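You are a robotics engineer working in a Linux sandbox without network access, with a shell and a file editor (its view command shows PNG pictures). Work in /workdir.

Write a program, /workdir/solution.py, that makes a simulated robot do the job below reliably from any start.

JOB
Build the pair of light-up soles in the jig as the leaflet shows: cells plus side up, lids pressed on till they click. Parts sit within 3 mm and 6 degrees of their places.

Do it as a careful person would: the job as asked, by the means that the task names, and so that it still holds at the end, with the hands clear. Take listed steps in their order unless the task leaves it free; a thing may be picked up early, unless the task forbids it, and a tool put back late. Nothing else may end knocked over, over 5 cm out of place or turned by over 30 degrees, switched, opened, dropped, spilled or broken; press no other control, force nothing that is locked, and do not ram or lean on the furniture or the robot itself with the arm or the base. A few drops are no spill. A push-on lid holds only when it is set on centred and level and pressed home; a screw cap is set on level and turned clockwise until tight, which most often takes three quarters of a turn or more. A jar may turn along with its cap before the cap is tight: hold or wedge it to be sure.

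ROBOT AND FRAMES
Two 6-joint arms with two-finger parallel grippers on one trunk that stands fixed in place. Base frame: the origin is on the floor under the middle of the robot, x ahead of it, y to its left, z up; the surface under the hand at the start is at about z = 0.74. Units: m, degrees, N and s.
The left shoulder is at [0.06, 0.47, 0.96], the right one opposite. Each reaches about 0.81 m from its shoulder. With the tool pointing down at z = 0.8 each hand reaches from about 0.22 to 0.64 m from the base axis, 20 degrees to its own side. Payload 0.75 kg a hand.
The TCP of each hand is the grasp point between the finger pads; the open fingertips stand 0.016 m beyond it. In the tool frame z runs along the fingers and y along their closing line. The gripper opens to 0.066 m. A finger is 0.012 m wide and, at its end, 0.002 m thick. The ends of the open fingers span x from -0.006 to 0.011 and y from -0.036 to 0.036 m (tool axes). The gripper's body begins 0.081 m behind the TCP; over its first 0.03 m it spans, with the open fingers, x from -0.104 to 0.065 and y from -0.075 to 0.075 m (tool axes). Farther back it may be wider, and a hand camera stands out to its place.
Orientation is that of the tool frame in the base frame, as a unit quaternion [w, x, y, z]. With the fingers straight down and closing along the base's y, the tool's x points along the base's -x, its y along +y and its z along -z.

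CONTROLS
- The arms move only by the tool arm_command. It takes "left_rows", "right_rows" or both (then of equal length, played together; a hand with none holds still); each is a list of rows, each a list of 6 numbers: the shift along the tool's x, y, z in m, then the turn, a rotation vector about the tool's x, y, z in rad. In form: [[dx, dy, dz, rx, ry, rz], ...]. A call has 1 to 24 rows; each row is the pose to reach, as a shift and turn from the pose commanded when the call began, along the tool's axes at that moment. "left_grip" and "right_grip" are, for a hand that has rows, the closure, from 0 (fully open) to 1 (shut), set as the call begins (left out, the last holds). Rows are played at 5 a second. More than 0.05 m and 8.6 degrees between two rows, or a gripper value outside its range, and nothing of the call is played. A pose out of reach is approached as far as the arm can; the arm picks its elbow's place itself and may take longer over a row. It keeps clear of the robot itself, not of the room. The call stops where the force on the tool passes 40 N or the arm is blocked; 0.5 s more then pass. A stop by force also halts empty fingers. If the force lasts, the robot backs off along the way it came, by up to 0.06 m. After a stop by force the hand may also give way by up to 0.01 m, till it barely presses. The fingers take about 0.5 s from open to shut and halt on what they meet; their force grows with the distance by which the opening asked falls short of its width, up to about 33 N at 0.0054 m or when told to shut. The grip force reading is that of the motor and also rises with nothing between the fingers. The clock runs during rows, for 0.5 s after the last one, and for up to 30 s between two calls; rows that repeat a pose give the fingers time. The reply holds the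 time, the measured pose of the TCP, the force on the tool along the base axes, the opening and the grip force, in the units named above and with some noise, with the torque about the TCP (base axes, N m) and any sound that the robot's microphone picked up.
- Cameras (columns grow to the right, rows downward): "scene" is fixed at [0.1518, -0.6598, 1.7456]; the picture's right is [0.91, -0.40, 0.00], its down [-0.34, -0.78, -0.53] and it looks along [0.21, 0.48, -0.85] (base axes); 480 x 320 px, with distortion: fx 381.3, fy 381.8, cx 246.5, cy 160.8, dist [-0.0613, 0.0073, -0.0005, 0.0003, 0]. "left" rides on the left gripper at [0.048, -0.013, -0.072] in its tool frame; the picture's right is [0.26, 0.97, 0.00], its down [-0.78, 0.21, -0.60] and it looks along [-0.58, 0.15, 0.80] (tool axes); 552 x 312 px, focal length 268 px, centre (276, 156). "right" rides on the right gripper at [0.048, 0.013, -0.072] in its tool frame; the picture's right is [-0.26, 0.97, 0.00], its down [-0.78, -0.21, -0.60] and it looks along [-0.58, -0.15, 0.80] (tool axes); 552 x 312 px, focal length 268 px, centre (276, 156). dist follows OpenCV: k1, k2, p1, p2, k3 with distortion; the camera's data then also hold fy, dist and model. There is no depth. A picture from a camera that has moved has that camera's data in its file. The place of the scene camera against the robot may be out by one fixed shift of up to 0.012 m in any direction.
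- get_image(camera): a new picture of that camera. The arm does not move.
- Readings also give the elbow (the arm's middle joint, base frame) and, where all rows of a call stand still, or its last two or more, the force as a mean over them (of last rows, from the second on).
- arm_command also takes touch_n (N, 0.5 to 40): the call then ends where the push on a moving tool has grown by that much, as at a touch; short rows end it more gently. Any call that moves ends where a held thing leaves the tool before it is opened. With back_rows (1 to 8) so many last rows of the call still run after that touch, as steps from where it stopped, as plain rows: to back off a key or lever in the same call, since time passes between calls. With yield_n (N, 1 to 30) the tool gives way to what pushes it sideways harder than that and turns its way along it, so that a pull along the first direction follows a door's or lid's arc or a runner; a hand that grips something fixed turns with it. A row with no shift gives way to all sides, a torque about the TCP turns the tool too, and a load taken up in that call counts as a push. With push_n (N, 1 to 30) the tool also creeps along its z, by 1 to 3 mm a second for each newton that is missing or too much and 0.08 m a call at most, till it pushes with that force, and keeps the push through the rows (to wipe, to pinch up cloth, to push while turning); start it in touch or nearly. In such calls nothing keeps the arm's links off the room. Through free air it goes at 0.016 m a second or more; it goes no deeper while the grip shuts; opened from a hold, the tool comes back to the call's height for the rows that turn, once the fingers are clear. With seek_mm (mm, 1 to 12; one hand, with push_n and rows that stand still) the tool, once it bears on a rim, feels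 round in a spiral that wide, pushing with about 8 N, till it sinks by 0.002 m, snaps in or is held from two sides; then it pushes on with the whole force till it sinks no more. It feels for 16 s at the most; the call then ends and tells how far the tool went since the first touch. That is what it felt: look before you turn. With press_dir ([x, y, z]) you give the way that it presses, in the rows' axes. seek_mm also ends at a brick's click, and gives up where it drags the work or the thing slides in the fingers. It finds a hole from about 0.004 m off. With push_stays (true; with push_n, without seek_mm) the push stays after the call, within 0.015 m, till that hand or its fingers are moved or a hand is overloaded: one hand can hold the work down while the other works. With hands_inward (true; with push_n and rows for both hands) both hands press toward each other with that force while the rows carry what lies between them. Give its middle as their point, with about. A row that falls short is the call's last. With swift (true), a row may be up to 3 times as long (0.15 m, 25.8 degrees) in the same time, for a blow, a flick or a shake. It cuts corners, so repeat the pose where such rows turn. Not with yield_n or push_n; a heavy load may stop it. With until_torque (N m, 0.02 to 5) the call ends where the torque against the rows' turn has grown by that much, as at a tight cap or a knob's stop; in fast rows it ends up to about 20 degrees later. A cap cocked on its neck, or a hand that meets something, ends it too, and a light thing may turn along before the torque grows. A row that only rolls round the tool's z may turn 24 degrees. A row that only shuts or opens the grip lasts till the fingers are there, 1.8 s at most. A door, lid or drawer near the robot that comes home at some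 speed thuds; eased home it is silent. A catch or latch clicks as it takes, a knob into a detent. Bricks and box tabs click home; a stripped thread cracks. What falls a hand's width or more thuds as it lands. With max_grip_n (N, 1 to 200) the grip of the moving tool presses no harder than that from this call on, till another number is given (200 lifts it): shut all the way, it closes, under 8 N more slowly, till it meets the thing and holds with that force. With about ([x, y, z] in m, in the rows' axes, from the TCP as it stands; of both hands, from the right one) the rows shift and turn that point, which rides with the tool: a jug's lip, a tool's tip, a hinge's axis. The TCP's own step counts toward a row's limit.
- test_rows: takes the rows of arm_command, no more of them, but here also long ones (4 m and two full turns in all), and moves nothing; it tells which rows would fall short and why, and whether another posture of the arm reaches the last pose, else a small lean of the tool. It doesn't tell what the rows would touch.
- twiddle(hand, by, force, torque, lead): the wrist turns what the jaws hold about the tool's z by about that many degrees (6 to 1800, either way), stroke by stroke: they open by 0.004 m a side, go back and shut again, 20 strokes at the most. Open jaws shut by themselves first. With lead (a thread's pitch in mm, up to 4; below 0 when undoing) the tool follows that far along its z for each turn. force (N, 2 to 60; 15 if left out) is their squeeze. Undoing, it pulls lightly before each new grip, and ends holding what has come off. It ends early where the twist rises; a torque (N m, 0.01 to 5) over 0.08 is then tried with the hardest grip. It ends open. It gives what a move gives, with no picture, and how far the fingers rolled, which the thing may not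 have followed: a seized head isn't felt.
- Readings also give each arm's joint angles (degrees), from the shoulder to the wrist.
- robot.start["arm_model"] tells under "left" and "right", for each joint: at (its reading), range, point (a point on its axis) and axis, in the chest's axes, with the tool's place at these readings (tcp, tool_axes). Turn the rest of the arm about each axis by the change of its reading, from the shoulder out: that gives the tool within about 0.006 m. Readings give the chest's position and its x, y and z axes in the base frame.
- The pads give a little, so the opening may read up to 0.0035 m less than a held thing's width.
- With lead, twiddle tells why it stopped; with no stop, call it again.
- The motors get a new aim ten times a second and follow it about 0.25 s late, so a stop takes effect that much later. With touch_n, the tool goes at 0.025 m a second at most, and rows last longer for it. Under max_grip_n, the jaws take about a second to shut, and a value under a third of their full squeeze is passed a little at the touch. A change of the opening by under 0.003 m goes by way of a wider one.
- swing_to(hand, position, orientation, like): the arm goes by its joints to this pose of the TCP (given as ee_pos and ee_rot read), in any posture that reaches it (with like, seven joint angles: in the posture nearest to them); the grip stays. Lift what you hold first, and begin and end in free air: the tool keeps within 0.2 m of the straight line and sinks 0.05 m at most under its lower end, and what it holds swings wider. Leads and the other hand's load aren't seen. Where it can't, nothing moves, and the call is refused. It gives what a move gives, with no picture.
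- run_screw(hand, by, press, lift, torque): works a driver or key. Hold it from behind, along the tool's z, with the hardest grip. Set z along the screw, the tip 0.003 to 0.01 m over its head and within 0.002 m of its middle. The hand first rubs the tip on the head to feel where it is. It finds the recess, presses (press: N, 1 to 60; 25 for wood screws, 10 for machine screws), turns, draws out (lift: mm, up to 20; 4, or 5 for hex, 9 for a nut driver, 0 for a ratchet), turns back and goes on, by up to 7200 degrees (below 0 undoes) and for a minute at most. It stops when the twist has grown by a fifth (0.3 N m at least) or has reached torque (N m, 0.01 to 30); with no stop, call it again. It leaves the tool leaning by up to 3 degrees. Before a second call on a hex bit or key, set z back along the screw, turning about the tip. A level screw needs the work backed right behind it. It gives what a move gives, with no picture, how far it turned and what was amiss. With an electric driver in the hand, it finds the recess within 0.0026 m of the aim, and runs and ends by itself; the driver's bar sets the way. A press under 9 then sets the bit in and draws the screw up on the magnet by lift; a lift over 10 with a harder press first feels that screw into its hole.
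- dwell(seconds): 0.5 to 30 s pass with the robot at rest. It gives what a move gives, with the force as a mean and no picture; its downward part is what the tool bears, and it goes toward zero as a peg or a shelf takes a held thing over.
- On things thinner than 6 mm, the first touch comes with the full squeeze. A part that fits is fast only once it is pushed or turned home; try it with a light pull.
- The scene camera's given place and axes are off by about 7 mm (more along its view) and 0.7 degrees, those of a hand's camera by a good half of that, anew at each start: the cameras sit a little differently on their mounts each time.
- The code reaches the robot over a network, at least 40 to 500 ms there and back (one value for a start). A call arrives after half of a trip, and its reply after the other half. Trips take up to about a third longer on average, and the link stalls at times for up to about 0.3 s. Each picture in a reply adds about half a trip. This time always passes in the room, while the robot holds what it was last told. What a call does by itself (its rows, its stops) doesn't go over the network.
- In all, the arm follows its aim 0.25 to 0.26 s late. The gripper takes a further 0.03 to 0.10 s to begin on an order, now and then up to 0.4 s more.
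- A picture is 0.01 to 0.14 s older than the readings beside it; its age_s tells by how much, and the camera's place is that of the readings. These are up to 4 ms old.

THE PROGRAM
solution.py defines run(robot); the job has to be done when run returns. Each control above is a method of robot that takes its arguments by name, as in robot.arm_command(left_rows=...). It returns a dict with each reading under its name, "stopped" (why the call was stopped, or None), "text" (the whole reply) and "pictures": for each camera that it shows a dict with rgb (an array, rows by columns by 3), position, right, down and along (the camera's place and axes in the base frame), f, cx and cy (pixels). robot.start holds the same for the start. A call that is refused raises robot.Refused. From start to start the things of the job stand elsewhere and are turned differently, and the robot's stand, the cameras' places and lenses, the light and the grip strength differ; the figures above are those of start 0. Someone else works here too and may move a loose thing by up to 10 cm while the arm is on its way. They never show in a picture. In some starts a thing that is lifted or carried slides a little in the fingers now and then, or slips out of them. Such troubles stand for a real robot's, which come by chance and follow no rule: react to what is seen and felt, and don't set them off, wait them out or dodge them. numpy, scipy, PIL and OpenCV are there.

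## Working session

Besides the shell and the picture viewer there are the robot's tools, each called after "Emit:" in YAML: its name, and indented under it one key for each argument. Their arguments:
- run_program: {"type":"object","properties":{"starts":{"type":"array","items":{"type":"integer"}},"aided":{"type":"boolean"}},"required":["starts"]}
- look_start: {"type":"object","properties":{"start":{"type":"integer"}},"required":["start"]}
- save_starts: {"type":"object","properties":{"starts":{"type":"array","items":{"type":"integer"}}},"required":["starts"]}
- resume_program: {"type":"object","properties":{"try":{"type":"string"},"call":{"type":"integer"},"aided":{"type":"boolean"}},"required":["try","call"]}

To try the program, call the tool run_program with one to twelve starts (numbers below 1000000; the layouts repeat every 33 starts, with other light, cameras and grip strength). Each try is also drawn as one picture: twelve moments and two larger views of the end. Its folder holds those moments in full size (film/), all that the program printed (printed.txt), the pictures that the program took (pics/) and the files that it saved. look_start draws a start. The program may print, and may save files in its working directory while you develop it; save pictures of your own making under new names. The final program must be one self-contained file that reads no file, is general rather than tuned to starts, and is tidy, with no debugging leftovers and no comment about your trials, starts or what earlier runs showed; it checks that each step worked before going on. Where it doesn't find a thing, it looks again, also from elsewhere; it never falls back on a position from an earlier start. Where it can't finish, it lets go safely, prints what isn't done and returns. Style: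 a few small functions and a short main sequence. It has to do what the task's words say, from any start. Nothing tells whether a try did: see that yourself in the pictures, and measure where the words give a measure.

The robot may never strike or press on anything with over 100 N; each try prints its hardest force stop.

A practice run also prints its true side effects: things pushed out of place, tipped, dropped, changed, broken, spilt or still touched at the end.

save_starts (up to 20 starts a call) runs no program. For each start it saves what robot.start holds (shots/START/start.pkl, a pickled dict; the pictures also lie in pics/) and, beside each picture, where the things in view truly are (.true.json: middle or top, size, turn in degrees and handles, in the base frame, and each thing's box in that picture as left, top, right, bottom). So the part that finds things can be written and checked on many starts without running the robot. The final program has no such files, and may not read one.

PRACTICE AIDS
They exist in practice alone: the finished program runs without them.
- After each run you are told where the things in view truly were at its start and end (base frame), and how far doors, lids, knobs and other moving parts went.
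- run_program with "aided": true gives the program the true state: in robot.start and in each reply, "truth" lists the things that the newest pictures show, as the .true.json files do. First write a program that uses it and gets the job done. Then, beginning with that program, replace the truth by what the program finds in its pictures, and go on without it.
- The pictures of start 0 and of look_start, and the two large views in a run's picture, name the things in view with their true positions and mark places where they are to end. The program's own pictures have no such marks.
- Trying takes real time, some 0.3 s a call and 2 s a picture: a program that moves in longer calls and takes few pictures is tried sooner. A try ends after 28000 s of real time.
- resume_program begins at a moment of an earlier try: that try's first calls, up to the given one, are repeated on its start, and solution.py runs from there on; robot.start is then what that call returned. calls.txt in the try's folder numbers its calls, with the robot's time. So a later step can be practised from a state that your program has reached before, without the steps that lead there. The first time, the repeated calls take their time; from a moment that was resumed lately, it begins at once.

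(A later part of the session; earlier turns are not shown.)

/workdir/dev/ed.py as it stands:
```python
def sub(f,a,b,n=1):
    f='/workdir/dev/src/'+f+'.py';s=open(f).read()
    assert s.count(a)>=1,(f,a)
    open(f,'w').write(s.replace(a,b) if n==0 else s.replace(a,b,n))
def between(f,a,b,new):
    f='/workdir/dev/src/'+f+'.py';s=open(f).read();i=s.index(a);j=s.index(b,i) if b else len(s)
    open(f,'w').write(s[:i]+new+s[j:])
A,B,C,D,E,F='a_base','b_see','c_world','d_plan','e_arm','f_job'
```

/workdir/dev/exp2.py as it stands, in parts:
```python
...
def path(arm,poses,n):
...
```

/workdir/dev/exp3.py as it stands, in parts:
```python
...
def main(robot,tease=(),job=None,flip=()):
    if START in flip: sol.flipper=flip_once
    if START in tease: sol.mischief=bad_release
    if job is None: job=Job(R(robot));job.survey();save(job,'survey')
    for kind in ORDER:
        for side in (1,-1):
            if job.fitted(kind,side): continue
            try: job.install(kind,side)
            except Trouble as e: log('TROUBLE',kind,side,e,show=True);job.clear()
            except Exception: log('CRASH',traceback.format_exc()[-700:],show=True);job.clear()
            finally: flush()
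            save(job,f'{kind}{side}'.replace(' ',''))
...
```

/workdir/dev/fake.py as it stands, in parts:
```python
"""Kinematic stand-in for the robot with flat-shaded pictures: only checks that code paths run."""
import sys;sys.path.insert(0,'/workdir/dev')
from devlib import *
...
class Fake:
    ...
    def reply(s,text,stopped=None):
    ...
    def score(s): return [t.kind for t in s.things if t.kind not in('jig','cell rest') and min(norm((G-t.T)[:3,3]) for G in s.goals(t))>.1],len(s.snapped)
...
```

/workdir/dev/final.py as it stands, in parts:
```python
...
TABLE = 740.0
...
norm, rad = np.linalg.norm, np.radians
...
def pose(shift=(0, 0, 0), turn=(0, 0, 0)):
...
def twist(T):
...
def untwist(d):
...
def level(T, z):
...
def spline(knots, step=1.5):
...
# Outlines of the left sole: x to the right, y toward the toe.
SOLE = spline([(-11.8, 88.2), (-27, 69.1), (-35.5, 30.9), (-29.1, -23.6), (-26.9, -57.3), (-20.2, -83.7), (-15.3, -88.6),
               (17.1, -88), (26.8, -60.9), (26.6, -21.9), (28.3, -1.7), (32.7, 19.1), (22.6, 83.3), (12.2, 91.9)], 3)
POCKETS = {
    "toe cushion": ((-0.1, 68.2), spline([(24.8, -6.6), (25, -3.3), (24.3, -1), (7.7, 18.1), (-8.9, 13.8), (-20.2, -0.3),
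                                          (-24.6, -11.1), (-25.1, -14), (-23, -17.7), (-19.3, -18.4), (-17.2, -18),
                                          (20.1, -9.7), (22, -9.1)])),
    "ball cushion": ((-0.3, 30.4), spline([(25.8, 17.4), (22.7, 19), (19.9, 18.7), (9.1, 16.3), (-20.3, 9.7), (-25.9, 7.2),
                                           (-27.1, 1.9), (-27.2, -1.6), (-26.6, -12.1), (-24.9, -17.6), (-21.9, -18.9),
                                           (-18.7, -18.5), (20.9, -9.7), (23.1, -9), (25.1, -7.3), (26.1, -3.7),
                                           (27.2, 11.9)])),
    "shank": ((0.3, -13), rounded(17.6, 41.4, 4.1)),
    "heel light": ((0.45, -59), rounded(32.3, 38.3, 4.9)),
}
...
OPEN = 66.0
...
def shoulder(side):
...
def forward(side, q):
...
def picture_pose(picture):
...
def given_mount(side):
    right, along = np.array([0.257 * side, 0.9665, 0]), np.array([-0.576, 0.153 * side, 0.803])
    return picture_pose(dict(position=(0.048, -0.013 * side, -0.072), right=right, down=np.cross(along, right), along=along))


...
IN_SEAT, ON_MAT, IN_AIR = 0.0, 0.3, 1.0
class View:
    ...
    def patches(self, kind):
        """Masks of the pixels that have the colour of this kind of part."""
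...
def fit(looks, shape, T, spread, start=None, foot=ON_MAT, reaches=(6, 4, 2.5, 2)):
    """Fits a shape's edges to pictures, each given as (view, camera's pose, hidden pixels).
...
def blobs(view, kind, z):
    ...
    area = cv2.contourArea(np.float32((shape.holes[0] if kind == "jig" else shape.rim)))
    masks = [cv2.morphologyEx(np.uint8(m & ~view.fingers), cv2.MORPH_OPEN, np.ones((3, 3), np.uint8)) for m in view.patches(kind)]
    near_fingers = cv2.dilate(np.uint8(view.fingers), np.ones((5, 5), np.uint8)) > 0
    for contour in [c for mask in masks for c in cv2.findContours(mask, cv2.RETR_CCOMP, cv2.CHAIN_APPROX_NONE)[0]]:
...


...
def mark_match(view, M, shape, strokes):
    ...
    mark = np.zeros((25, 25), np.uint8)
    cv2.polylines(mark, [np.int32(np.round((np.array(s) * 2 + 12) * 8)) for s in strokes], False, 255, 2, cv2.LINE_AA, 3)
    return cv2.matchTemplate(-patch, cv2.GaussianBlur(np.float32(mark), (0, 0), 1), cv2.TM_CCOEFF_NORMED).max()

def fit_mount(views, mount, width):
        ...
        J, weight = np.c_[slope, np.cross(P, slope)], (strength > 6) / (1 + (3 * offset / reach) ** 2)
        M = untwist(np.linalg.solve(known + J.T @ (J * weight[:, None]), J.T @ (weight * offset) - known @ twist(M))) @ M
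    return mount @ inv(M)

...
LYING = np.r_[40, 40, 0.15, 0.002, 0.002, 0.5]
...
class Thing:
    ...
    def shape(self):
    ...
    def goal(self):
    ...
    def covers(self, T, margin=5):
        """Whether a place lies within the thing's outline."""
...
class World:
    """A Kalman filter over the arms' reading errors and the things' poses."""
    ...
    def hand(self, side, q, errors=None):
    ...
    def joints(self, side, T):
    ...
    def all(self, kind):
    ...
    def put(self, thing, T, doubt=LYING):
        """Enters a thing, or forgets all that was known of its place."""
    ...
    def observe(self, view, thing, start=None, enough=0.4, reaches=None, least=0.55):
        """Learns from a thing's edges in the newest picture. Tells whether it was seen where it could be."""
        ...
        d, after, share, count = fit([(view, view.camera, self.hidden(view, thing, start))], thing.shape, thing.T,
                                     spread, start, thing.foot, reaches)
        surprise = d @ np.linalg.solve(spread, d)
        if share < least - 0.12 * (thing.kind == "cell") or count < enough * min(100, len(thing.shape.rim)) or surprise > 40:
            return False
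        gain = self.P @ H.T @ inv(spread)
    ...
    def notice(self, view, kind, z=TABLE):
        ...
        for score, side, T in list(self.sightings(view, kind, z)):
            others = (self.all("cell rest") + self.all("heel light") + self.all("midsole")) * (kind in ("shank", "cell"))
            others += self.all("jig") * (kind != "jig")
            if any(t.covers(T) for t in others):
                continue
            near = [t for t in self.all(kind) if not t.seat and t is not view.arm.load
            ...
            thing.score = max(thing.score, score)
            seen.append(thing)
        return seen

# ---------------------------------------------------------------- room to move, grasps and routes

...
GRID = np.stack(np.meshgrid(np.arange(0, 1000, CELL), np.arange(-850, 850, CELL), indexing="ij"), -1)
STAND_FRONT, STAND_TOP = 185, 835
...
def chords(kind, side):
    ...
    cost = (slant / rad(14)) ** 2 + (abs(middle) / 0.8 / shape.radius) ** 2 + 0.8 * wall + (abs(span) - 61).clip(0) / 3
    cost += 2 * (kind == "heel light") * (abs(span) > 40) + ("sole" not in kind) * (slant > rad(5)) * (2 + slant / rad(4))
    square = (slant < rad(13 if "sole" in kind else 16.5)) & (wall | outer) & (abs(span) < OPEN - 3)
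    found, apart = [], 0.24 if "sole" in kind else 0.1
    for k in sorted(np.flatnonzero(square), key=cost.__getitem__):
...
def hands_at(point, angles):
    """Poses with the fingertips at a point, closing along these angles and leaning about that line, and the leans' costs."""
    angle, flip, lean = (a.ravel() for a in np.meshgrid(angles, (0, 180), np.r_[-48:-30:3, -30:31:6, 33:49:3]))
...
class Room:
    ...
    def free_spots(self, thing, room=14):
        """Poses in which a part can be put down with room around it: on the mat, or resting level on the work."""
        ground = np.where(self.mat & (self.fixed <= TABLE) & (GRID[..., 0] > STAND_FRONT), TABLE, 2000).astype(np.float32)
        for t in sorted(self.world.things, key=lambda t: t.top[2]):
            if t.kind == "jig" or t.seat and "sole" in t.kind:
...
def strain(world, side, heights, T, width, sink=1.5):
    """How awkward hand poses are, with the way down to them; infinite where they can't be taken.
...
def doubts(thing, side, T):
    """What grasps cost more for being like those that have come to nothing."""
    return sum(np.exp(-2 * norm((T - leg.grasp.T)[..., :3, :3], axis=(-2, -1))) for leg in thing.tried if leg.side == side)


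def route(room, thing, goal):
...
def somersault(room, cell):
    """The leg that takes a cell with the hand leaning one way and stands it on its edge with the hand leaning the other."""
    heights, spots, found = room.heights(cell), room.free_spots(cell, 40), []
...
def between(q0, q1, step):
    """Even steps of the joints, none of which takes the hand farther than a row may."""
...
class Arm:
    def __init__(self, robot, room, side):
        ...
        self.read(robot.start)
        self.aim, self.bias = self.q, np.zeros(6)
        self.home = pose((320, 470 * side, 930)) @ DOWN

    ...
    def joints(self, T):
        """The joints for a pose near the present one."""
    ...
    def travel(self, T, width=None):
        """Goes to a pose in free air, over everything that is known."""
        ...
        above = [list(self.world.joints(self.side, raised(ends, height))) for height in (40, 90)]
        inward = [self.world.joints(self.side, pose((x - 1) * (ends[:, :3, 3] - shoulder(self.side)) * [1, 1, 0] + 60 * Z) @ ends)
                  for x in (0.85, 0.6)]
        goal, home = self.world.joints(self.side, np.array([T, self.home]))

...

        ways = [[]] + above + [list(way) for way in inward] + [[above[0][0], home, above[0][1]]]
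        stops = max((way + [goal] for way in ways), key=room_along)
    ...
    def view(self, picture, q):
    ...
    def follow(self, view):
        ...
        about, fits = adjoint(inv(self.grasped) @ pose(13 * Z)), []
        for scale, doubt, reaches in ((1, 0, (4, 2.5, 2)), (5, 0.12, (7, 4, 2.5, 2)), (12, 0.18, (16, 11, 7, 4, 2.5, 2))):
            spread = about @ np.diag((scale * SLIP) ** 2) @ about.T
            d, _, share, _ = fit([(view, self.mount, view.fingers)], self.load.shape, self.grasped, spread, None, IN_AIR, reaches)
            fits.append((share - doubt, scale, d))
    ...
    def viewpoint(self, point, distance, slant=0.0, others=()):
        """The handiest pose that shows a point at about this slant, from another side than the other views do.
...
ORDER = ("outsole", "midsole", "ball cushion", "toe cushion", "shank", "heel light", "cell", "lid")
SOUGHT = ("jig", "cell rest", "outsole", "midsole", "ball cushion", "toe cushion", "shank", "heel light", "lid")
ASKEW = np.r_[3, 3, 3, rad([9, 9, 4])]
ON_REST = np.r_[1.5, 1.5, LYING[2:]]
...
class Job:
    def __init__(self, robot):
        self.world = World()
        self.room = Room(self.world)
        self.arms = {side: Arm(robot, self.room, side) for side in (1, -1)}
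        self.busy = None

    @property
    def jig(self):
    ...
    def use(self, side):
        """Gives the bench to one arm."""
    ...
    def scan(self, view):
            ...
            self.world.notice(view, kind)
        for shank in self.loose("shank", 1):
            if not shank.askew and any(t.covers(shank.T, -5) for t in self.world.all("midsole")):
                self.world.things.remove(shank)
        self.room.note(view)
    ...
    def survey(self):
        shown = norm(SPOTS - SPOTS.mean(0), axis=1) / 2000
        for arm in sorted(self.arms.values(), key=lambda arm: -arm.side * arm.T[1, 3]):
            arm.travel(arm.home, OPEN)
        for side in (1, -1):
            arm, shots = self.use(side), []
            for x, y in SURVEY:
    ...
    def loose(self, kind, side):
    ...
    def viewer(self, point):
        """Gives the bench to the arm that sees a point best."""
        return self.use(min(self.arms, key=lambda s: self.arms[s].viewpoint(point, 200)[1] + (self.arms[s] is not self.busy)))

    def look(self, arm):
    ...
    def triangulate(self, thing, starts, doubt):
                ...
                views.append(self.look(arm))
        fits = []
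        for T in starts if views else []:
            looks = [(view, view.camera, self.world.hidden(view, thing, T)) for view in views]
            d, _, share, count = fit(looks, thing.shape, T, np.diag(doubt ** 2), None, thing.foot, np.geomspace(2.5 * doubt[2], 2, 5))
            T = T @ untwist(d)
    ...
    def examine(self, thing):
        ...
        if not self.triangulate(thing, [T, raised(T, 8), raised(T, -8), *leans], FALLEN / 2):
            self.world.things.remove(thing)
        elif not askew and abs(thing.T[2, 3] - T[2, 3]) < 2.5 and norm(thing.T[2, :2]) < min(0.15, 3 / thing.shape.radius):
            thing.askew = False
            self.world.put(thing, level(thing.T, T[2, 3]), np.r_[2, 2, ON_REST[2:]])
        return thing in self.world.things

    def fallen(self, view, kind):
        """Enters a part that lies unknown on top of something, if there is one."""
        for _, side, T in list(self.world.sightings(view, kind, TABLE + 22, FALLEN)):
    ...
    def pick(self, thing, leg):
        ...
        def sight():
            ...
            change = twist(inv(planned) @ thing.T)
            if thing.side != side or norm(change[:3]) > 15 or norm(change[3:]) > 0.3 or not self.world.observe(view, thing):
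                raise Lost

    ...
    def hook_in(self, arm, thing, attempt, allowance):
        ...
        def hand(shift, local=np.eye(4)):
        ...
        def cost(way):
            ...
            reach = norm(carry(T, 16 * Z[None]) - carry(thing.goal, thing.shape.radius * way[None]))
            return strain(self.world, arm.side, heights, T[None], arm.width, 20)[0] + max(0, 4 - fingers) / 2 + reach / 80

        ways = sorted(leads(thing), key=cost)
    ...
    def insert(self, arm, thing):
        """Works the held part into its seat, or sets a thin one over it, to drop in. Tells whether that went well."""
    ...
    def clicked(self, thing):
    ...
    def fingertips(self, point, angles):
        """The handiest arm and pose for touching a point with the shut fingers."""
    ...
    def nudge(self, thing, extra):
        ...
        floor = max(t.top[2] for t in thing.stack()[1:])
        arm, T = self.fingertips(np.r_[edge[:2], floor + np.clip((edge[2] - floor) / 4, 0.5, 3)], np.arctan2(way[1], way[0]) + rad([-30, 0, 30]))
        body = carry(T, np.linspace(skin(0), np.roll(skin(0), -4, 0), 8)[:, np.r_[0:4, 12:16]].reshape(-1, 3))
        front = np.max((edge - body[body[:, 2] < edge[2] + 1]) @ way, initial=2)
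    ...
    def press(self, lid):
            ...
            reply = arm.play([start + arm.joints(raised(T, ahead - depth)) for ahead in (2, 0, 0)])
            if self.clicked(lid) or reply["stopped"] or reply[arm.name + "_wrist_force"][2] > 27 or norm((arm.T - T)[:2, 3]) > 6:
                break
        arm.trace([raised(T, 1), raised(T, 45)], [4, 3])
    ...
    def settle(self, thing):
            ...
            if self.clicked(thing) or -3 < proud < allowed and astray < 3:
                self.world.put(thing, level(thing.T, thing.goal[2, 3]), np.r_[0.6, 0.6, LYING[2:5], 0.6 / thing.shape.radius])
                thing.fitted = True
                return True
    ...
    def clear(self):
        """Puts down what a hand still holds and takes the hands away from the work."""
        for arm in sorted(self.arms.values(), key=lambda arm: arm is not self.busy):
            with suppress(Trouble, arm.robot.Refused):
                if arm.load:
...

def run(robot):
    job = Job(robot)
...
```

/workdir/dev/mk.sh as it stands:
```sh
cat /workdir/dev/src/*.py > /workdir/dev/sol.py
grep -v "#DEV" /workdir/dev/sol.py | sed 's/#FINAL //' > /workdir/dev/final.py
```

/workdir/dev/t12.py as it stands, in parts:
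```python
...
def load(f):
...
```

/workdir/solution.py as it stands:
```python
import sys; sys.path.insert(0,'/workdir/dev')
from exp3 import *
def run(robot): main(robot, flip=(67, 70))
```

```bash
cd /workdir; cat > /tmp/e.py <<'E'
import sys; sys.path.insert(0,'/workdir/dev')
from ed import *
# phantoms
sub(F,'''"toe cushion", "shank", "heel light", "lid")
ASKEW''','''"toe cushion", "heel light", "shank", "lid")
ASKEW''')
sub(F,'''        for shank in self.loose("shank", 1):
            if not shank.askew and any(t.covers(shank.T, -5) for t in self.world.all("midsole")):
''','''        for shank in self.loose("shank", 1):
            if not shank.askew and any(t.covers(shank.T, 0) for t in self.world.things if t.shape.holes):
''')
# ending
sub(E,'''        self.aim, self.bias = self.q, np.zeros(6)
''','''        self.aim, self.first, self.bias = self.q, self.q, np.zeros(6)
''')
sub(F,'''        for arm in sorted(self.arms.values(), key=lambda arm: -arm.side * arm.T[1, 3]):
            arm.travel(arm.home, OPEN)
        for side in (1, -1):
            arm, shots''','''        for arm in self.outer_first:
            arm.travel(arm.home, OPEN)
        for side in (1, -1):
            arm, shots''')
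sub(F,'''        self.busy = None

    @property''','''        self.outer_first = sorted(self.arms.values(), key=lambda arm: -arm.side * arm.T[1, 3])
        self.busy = None

    @property''')
between(F,'def run(robot):',None,'''    def withdraw(self):
        """Takes the hands back to where they began, high over the bench."""
        self.clear()
        for arm in reversed(self.outer_first):
            with suppress(arm.robot.Refused):
                arm.travel(self.world.hand(arm.side, arm.first))

    def attempt(self, name, step, *args):
        """Does one step. If it can't be finished, lets go and says so. Tells whether it was done."""
        try:
            step(*args)
        except (Trouble, Lost, ValueError, self.robot.Refused) as trouble:
            print(f"Not done: {name} ({str(trouble) or 'the part was lost from sight'}).")
            self.clear()
            return False
        return True


def run(robot):
    job = Job(robot)
    if job.attempt("anything", job.survey):
        for kind in ORDER:
            job.attempt(f"the left {kind}", job.install, kind, 1)
            job.attempt(f"the right {kind}", job.install, kind, -1)
    job.withdraw()
''')
sub(F,'''        self.world = World()
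        self.room''','''        self.robot, self.world = robot, World()
        self.room''')
sub(F,'with suppress(Trouble, arm.robot.Refused):','with suppress(Trouble, ValueError, self.robot.Refused):')
sub(F,'with suppress(arm.robot.Refused):','with suppress(self.robot.Refused):')
# long lines
between(A,'SOLE = spline(','    "shank": ((0.3','''SOLE = spline([(-11.8, 88.2), (-27, 69.1), (-35.5, 30.9), (-29.1, -23.6), (-26.9, -57.3), (-20.2, -83.7),
               (-15.3, -88.6), (17.1, -88), (26.8, -60.9), (26.6, -21.9), (28.3, -1.7), (32.7, 19.1), (22.6, 83.3),
               (12.2, 91.9)], 3)
POCKETS = {
    "toe cushion": ((-0.1, 68.2), spline([
        (24.8, -6.6), (25, -3.3), (24.3, -1), (7.7, 18.1), (-8.9, 13.8), (-20.2, -0.3), (-24.6, -11.1), (-25.1, -14),
        (-23, -17.7), (-19.3, -18.4), (-17.2, -18), (20.1, -9.7), (22, -9.1)])),
    "ball cushion": ((-0.3, 30.4), spline([
        (25.8, 17.4), (22.7, 19), (19.9, 18.7), (9.1, 16.3), (-20.3, 9.7), (-25.9, 7.2), (-27.1, 1.9), (-27.2, -1.6),
        (-26.6, -12.1), (-24.9, -17.6), (-21.9, -18.9), (-18.7, -18.5), (20.9, -9.7), (23.1, -9), (25.1, -7.3),
        (26.1, -3.7), (27.2, 11.9)])),
''')
sub(A,'''    return picture_pose(dict(position=(0.048, -0.013 * side, -0.072), right=right, down=np.cross(along, right), along=along))
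''','''    position = (0.048, -0.013 * side, -0.072)
    return picture_pose(dict(position=position, right=right, down=np.cross(along, right), along=along))
''')
sub(B,'''    masks = [cv2.morphologyEx(np.uint8(m & ~view.fingers), cv2.MORPH_OPEN, np.ones((3, 3), np.uint8)) for m in view.patches(kind)]
''','''    masks = [cv2.morphologyEx(np.uint8(patch & ~view.fingers), cv2.MORPH_OPEN, np.ones((3, 3), np.uint8))
             for patch in view.patches(kind)]
''')
sub(B,'''    cv2.polylines(mark, [np.int32(np.round((np.array(s) * 2 + 12) * 8)) for s in strokes], False, 255, 2, cv2.LINE_AA, 3)
''','''    lines = [np.int32(np.round((np.array(stroke) * 2 + 12) * 8)) for stroke in strokes]
    cv2.polylines(mark, lines, False, 255, 2, cv2.LINE_AA, 3)
''')
sub(B,'''        M = untwist(np.linalg.solve(known + J.T @ (J * weight[:, None]), J.T @ (weight * offset) - known @ twist(M))) @ M
''','''        step = np.linalg.solve(known + J.T @ (J * weight[:, None]), J.T @ (weight * offset) - known @ twist(M))
        M = untwist(step) @ M
''')
sub(C,'''        if share < least - 0.12 * (thing.kind == "cell") or count < enough * min(100, len(thing.shape.rim)) or surprise > 40:
''','''        least -= 0.12 * (thing.kind == "cell")
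        if share < least or count < enough * min(100, len(thing.shape.rim)) or surprise > 40:
''')
sub(C,'''            others = (self.all("cell rest") + self.all("heel light") + self.all("midsole")) * (kind in ("shank", "cell"))
            others += self.all("jig") * (kind != "jig")
            if any(t.covers(T) for t in others):
''','''            others = ("jig",) * (kind != "jig") + ("cell rest", "heel light", "midsole") * (kind in ("shank", "cell"))
            if any(t.covers(T) for t in self.things if t.kind in others):
''')
sub(D,'''    cost += 2 * (kind == "heel light") * (abs(span) > 40) + ("sole" not in kind) * (slant > rad(5)) * (2 + slant / rad(4))
''','''    cost += 2 * (kind == "heel light") * (abs(span) > 40)
    cost += ("sole" not in kind) * (slant > rad(5)) * (2 + slant / rad(4))
''')
sub(D,'''"""Poses with the fingertips at a point, closing along these angles and leaning about that line, and the leans' costs."""''',
'''"""Poses with the fingertips at a point, closing along these angles and leaning about that line, with costs."""''')
sub(D,'''        ground = np.where(self.mat & (self.fixed <= TABLE) & (GRID[..., 0] > STAND_FRONT), TABLE, 2000).astype(np.float32)
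''','''        free = self.mat & (self.fixed <= TABLE) & (GRID[..., 0] > STAND_FRONT)
        ground = np.where(free, TABLE, 2000).astype(np.float32)
''')
sub(D,'''    return sum(np.exp(-2 * norm((T - leg.grasp.T)[..., :3, :3], axis=(-2, -1))) for leg in thing.tried if leg.side == side)
''','''    return sum(np.exp(-2 * norm((T - leg.grasp.T)[..., :3, :3], axis=(-2, -1)))
               for leg in thing.tried if leg.side == side)
''')
sub(D,'''"""The leg that takes a cell with the hand leaning one way and stands it on its edge with the hand leaning the other."""''',
'''"""The leg that takes a cell with the hand leaning one way and stands it on edge with it leaning the other."""''')
sub(E,'''        inward = [self.world.joints(self.side, pose((x - 1) * (ends[:, :3, 3] - shoulder(self.side)) * [1, 1, 0] + 60 * Z) @ ends)
                  for x in (0.85, 0.6)]
''','''        outward = (ends[:, :3, 3] - shoulder(self.side)) * [1, 1, 0]
        inward = [list(self.world.joints(self.side, pose(60 * Z - share * outward) @ ends)) for share in (0.15, 0.4)]
''')
sub(E,'ways = [[]] + above + [list(way) for way in inward] + [[','ways = [[]] + above + inward + [[')
sub(E,'''        for scale, doubt, reaches in ((1, 0, (4, 2.5, 2)), (5, 0.12, (7, 4, 2.5, 2)), (12, 0.18, (16, 11, 7, 4, 2.5, 2))):
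''','''        looks = [(view, self.mount, view.fingers)]
        for scale, doubt, wider in ((1, 0, ()), (5, 0.12, (7,)), (12, 0.18, (16, 11, 7))):
''')
sub(E,'''fit([(view, self.mount, view.fingers)], self.load.shape, self.grasped, spread, None, IN_AIR, reaches)''','''fit(looks, self.load.shape, self.grasped, spread, None, IN_AIR, wider + (4, 2.5, 2))''')
sub(F,'''        return self.use(min(self.arms, key=lambda s: self.arms[s].viewpoint(point, 200)[1] + (self.arms[s] is not self.busy)))
''','''        costs = {side: arm.viewpoint(point, 200)[1] + (arm is not self.busy) for side, arm in self.arms.items()}
        return self.use(min(costs, key=costs.get))
''')
sub(F,'''        fits = []
        for T in starts if views else []:''','''        fits, reaches = [], np.geomspace(2.5 * doubt[2], 2, 5)
        for T in starts if views else []:''')
sub(F,'thing.foot, np.geomspace(2.5 * doubt[2], 2, 5))','thing.foot, reaches)')
sub(F,'''            self.world.things.remove(thing)
        elif not askew and abs(thing.T[2, 3] - T[2, 3]) < 2.5 and norm(thing.T[2, :2]) < min(0.15, 3 / thing.shape.radius):
            thing.askew = False
            self.world.put(thing, level(thing.T, T[2, 3]), np.r_[2, 2, ON_REST[2:]])
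        return thing in self.world.things
''','''            self.world.things.remove(thing)
            return False
        flat = norm(thing.T[2, :2]) < min(0.15, 3 / thing.shape.radius)
        if flat and not askew and abs(thing.T[2, 3] - T[2, 3]) < 2.5:
            thing.askew = False
            self.world.put(thing, level(thing.T, T[2, 3]), np.r_[2, 2, ON_REST[2:]])
        return True
''')
sub(F,'''            if thing.side != side or norm(change[:3]) > 15 or norm(change[3:]) > 0.3 or not self.world.observe(view, thing):
''','''            moved = thing.side != side or norm(change[:3]) > 15 or norm(change[3:]) > 0.3
            if moved or not self.world.observe(view, thing):
''')
sub(F,'''            return strain(self.world, arm.side, heights, T[None], arm.width, 20)[0] + max(0, 4 - fingers) / 2 + reach / 80
''','''            awkward = strain(self.world, arm.side, heights, T[None], arm.width, 20)[0]
            return awkward + max(0, 4 - fingers) / 2 + reach / 80
''')
sub(F,'''        arm, T = self.fingertips(np.r_[edge[:2], floor + np.clip((edge[2] - floor) / 4, 0.5, 3)], np.arctan2(way[1], way[0]) + rad([-30, 0, 30]))
''','''        point = np.r_[edge[:2], floor + np.clip((edge[2] - floor) / 4, 0.5, 3)]
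        arm, T = self.fingertips(point, np.arctan2(way[1], way[0]) + rad([-30, 0, 30]))
''')
sub(F,'''            if self.clicked(lid) or reply["stopped"] or reply[arm.name + "_wrist_force"][2] > 27 or norm((arm.T - T)[:2, 3]) > 6:
''','''            hard = reply["stopped"] or reply[arm.name + "_wrist_force"][2] > 27
            if self.clicked(lid) or hard or norm((arm.T - T)[:2, 3]) > 6:
''')
sub(F,'''                self.world.put(thing, level(thing.T, thing.goal[2, 3]), np.r_[0.6, 0.6, LYING[2:5], 0.6 / thing.shape.radius])
''','''                play = np.r_[0.6, 0.6, LYING[2:5], 0.6 / thing.shape.radius]
                self.world.put(thing, level(thing.T, thing.goal[2, 3]), play)
''')
sub(C,'''            seen.append(thing)
        return seen
''','''            seen.append(thing)
        return seen

''')
E
python3 /tmp/e.py && sh dev/mk.sh && awk 'length>120{print FILENAME": "FNR": "length": "$0}' dev/final.py | cut -c1-220; grep -n -B3 "^# -----" dev/final.py | grep -c .; grep -n -B2 "^# -------" dev/final.py | head -60; cat dev/fake.py | head -70
```

```text
39
28-
29-
30:# ---------------------------------------------------------------- poses
--
80-
81-
82:# ---------------------------------------------------------------- the parts' drawings
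--
176-REST_HEIGHT = 16.0
177-
178:# ---------------------------------------------------------------- the arm and its hand
--
237-
238-
239:# ---------------------------------------------------------------- pictures
--
483-
484-
485:# ---------------------------------------------------------------- what is known of the room and the arms
--
707-
708-
709:# ---------------------------------------------------------------- room to move, grasps and routes
--
956-
957-
958:# ---------------------------------------------------------------- moving an arm
--
1169-
1170-
1171:# ---------------------------------------------------------------- finding the parts
"""Kinematic stand-in for the robot with flat-shaded pictures: only checks that code paths run."""
import sys;sys.path.insert(0,'/workdir/dev')
from devlib import *
TR=pickle.load(open('/workdir/dev/truth.pkl','rb'));JG=pickle.load(open('/workdir/dev/jigs.pkl','rb'))
COL={'jig':(150,150,153),'outsole':(235,95,45),'midsole':(225,224,220),'toe cushion':(225,200,50),'ball cushion':(60,150,215),'shank':(50,50,52),'heel light':(50,120,75),'lid':(200,55,55),'cell':(205,205,205),'cell rest':(120,120,122)}
FLOOR={'jig':(85,85,87),'outsole':(225,90,40),'midsole':(185,185,183),'heel light':(30,70,45)}
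PLUS=[[(-3.8,0),(3.8,0)],[(0,-3.8),(0,3.8)]]
class Refused(Exception): pass
class Fake:
    Refused=Refused
    def __init__(s,n,drop=0,seed=0):
        s.rng=np.random.default_rng(seed);s.drop=drop;s.t=0;s.things=[]
        def add(k,side,T): t=Thing(k,side);t.T=T;s.things.append(t)
        add('jig',1,pose((*JG[n],TABLE),-np.pi/2*Z))
        for o in TR[n]:
            m=o['name'];k=m.replace('left ','').replace('right ','');k={'coin cell':'cell','cell lid':'lid'}.get(k,k);T=pose((o['centre'][0]*1000,o['centre'][1]*1000,TABLE),rad(o['yaw'])*Z)
            if k=='cell': add('cell rest',1,T);T=raised(T,16)
            if 'leaf' not in k: add(k,-1 if m.startswith('right') else 1,T)
        s.cmd={1:pose((348,57,1009))@DOWN,-1:pose((368,-197,1020))@DOWN};s.q={k:inverse(k,T) for k,T in s.cmd.items()}
        s.w={1:66,-1:66};s.held={1:None,-1:None};s.start=s.reply('');s.snapped=[]
    def reply(s,text,stopped=None):
        o=dict(text=text,stopped=stopped,time=s.t,truth=[dict(name=('left ' if t.side>0 else 'right ')+{'lid':'cell lid','cell':'coin cell'}.get(t.kind,t.kind),centre=t.top/1000,foot_top_z=[t.T[2,3]/1000,t.top[2]/1000],yaw=np.degrees(yaw_of(t.T)),tilt=0) for t in s.things])
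        for k,n in((1,'left'),(-1,'right')):
            T=forward(k,s.q[k]);o[n+'_ee_pos']=T[:3,3]/1000;o[n+'_ee_rot']=np.roll(Rotation.from_matrix(T[:3,:3]).as_quat(),1);o[n+'_gripper_width']=s.w[k]/1000;o[n+'_wrist_force']=[0,0,0]
        return o
    def goals(s,t):
        for side in(1,-1):
            T=s.things[0].T@pose((*JIG_POCKET*[side,1],7.9))
            if t.kind!='outsole': T=T@pose(4.1*Z)
            if 'sole' not in t.kind: T=T@pose((*np.multiply(POCKETS.get(t.kind,POCKETS['heel light'])[0],[side,1]),{'heel light':0,'cell':9,'lid':13}.get(t.kind,12.2)))
            yield T
    def fall(s,t):
        for G in s.goals(t):
            if norm((G-t.T)[:2,3])<3.2: t.T=max(t.alike(G),key=lambda M:M[:3,0]@t.T[:3,0]);return
        t.T=level(t.T,max([TABLE]+[o.top[2] for o in s.things if o is not t and o.T[2,3]<t.T[2,3] and o.kind!='cell rest' and (footprint(o)&footprint(t,-1)).any()]))
    def arm_command(s,**a):
        k,n=(1,'left') if 'left_rows' in a else (-1,'right');rows=np.array(a[n+'_rows'])*np.r_[[1000]*3,1,1,1];text='';assert 0<len(rows)<=24
        P=[np.eye(4)]+[untwist(r) for r in rows]
        for x,y in zip(P,P[1:]):
            d=twist(inv(x)@y)
            if norm(d[:3])>50 or norm(d[3:])>rad(8.6): raise Refused(str(d))
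        if n+'_grip' in a:
            w=66*(1-a[n+'_grip']);H=forward(k,s.q[k])
            if s.held[k] and w>s.w[k]: s.fall(s.held[k][0]);s.held[k]=None
            if not s.held[k]:
                old,s.w[k]=s.w[k],w
                for t in sorted(s.things,key=lambda t:-t.top[2]) if w<1 else []:
                    p=carry(inv(H)@t.T,t.shape.points[t.shape.group!=1]);p=p[(abs(p[:,0]-3)<4)&(abs(p[:,1])<old/2+1)&(p[:,2]<17)&(p[:,2]>-10)]
                    if len(p)>1 and np.ptp(p[:,1])>2 and t.kind not in('jig','cell rest'):
                        s.w[k]=np.ptp(p[:,1])-.6;s.held[k]=(t,pose(-Y*(p[:,1].max()+p[:,1].min())/2)@inv(H)@t.T);break
        T0=s.cmd[k]
        for M in P[1:]:
            s.cmd[k]=T0@M;aim=inverse(k,s.cmd[k]);s.t+=.2
            if joint_margin(aim)<-rad(4): log('FAKE LIMIT',np.degrees(aim))
            s.q[k]=np.clip(s.q[k],aim+SAG-FRICTION,aim+SAG+FRICTION);H=forward(k,s.q[k])
            if s.held[k]:
                t,h=s.held[k];t.T=H@h
                if t.T[2,3]>TABLE+45 and s.rng.random()<s.drop:
                    s.fall(t);s.held[k]=None;s.w[k]=0;s.cmd[k]=H;log('FAKE DROP',t.kind,t.T[:3,3]);return s.reply('the held thing left the tool','left')
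            for t in s.things:
                tip=(H@[3,0,16,1])[:3]
                if t.kind=='lid' and t not in s.snapped and s.w[k]<1 and norm((tip-t.top)[:2])<6 and tip[2]<t.top[2]-3: s.snapped.append(t);text='heard: snap'
        s.t+=.5
        return s.reply(text)
    def test_rows(s,**a): return s.reply('every row is in reach')
    def dwell(s,seconds): return s.arm_command(left_rows=[[0]*6])
    def get_image(s,camera):
        k=1 if camera=='left' else -1;Cm=forward(k,s.q[k])@given_mount(k);S=inv(Cm);im=np.empty((624,1104,3),np.uint8);im[:]=MAT
        def px(P): return np.int32((536*P[:,:2]/P[:,2:].clip(3)+[551.5,311.5]).clip(-9000,9000)*8)
        def fill(P,c,hull=False,on=None):
```

```bash
cd /workdir; cat > /tmp/e.py <<'E'
import sys; sys.path.insert(0,'/workdir/dev')
from ed import *
sub(F,'''        for shank in self.loose("shank", 1):
            if not shank.askew and any(t.covers(shank.T, 0) for t in self.world.things if t.shape.holes):
''','''        for shank in self.loose("shank", 1):
            dark_sided = self.world.all("midsole") + self.world.all("heel light")
            if not shank.askew and any(t.covers(shank.T, 0) for t in dark_sided):
''')
E
python3 /tmp/e.py; sh dev/mk.sh; sed -n 70,200p dev/fake.py; sed -i 's/^    job.clear()$/    job.withdraw()/' dev/exp3.py; tail -3 dev/exp3.py
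```

```text
        def fill(P,c,hull=False,on=None):
            if P[:,2].min()>3: cv2.fillPoly(im if on is None else on,[cv2.convexHull(px(P)) if hull else px(P)],tuple(map(float,c)),8,3)
        x,y=JG_XY=s.things[0].T[:2,3]
        fill(carry(S,np.array([(x+222,y-210,TABLE),(x+222,y+210,TABLE),(x+400,y+210,TABLE),(x+400,y-210,TABLE)])),(235,225,205))
        held=[h[0] for h in s.held.values() if h]
        for t in sorted(s.things,key=lambda t:t.top[2]+500*(t in held)+10*(t.kind=='cell')-3*(t.kind=='midsole')):
            M=S@t.T;sh=t.shape;c=np.array(COL[t.kind]);foot=sh.foot
            for G in s.goals(t) if t.kind not in('jig','cell rest') else []:
                if norm((G-t.T)[:3,3])<.1: foot=min(sh.height,{'outsole':4.9,'midsole':9.9,'heel light':18,'cell':8,'lid':3.8}.get(t.kind,5.9))
            a,b=carry(M,at_height(sh.rim,foot)),carry(M,at_height(sh.rim,sh.height))
            if a[:,2].min()<5: continue
            for i in range(len(a)): fill(np.array([a[i-1],a[i],b[i],b[i-1]]),c*.65)
            fill(b,c)
            for h in sh.holes: fill(carry(M,at_height(h,sh.height)),np.array(FLOOR[t.kind])*(.8 if t.kind=='outsole' else 1))
            for st in PLUS if t.kind=='cell' else LETTERS[t.side] if 'cush' in t.kind else []:
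                cv2.polylines(im,[px(carry(M,at_height(np.array(st,float),sh.height)))],False,(20,20,20),max(1,int(700/M[2,3])),8,3)
        for sg in(1,-1):
            for pc in FINGER_PIECES+[FINGER_EDGE]: fill(carry(inv(given_mount(k)),finger(pc,sg,s.w[k])),(25,25,25),True)
        rgb=cv2.GaussianBlur(cv2.resize(im,(552,312),interpolation=cv2.INTER_AREA),(0,0),.6)
        return dict(text='',stopped=None,pictures={camera:dict(rgb=rgb,f=268,cx=276,cy=156,position=Cm[:3,3]/1000,right=Cm[:3,0],down=Cm[:3,1],along=Cm[:3,2])})
    def score(s): return [t.kind for t in s.things if t.kind not in('jig','cell rest') and min(norm((G-t.T)[:3,3]) for G in s.goals(t))>.1],len(s.snapped)
if __name__=='__main__':
    n=int(sys.argv[1]);d=f'/workdir/runs/fake{n}';os.system(f'rm -rf {d}');os.makedirs(d);os.chdir(d)
    f=Fake(n,float(sys.argv[2]) if len(sys.argv)>2 else 0,n);t0=time.time();sol.run(R(f));flush();print(n,'left:',f.score(),f.t,time.time()-t0)
            finally: flush()
            save(job,f'{kind}{side}'.replace(' ',''))
    job.withdraw()
```

```bash
cd /workdir; cat > /tmp/f.py <<'E'
import sys;sys.path.insert(0,'/workdir/dev')
from fake import *
import final
f=Fake(23,0.004,3);t0=time.time();final.run(f);print('left:',f.score(),f.t,time.time()-t0,[forward(k,f.q[k])[:3,3].round() for k in (1,-1)])
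E
mkdir -p /tmp/fk && cd /tmp/fk && python3 /tmp/f.py 2>&1 | tail; cd /workdir; cp solution.py dev/stub.py; cp dev/final.py solution.py; grep -c "" solution.py; grep -n "log(\|note(\|truth\|DEV\|open(" solution.py
```

```text
left: ([], 2) 827.4000000000399 121.71868371963501 [array([ 348.,   57., 1009.]), array([ 368., -197., 1019.])]
1744
257:        chroma = np.log(soft / MAT)
263:        self.red, self.blue = np.log(soft[..., 0] / self.light), np.log(soft[..., 2] / self.light)
444:    light = np.log(view.sample(pixels.reshape(-1, 48, 2)).sum(2).clip(0) + 30)
822:    def note(self, view):
1208:        self.room.note(view)
```

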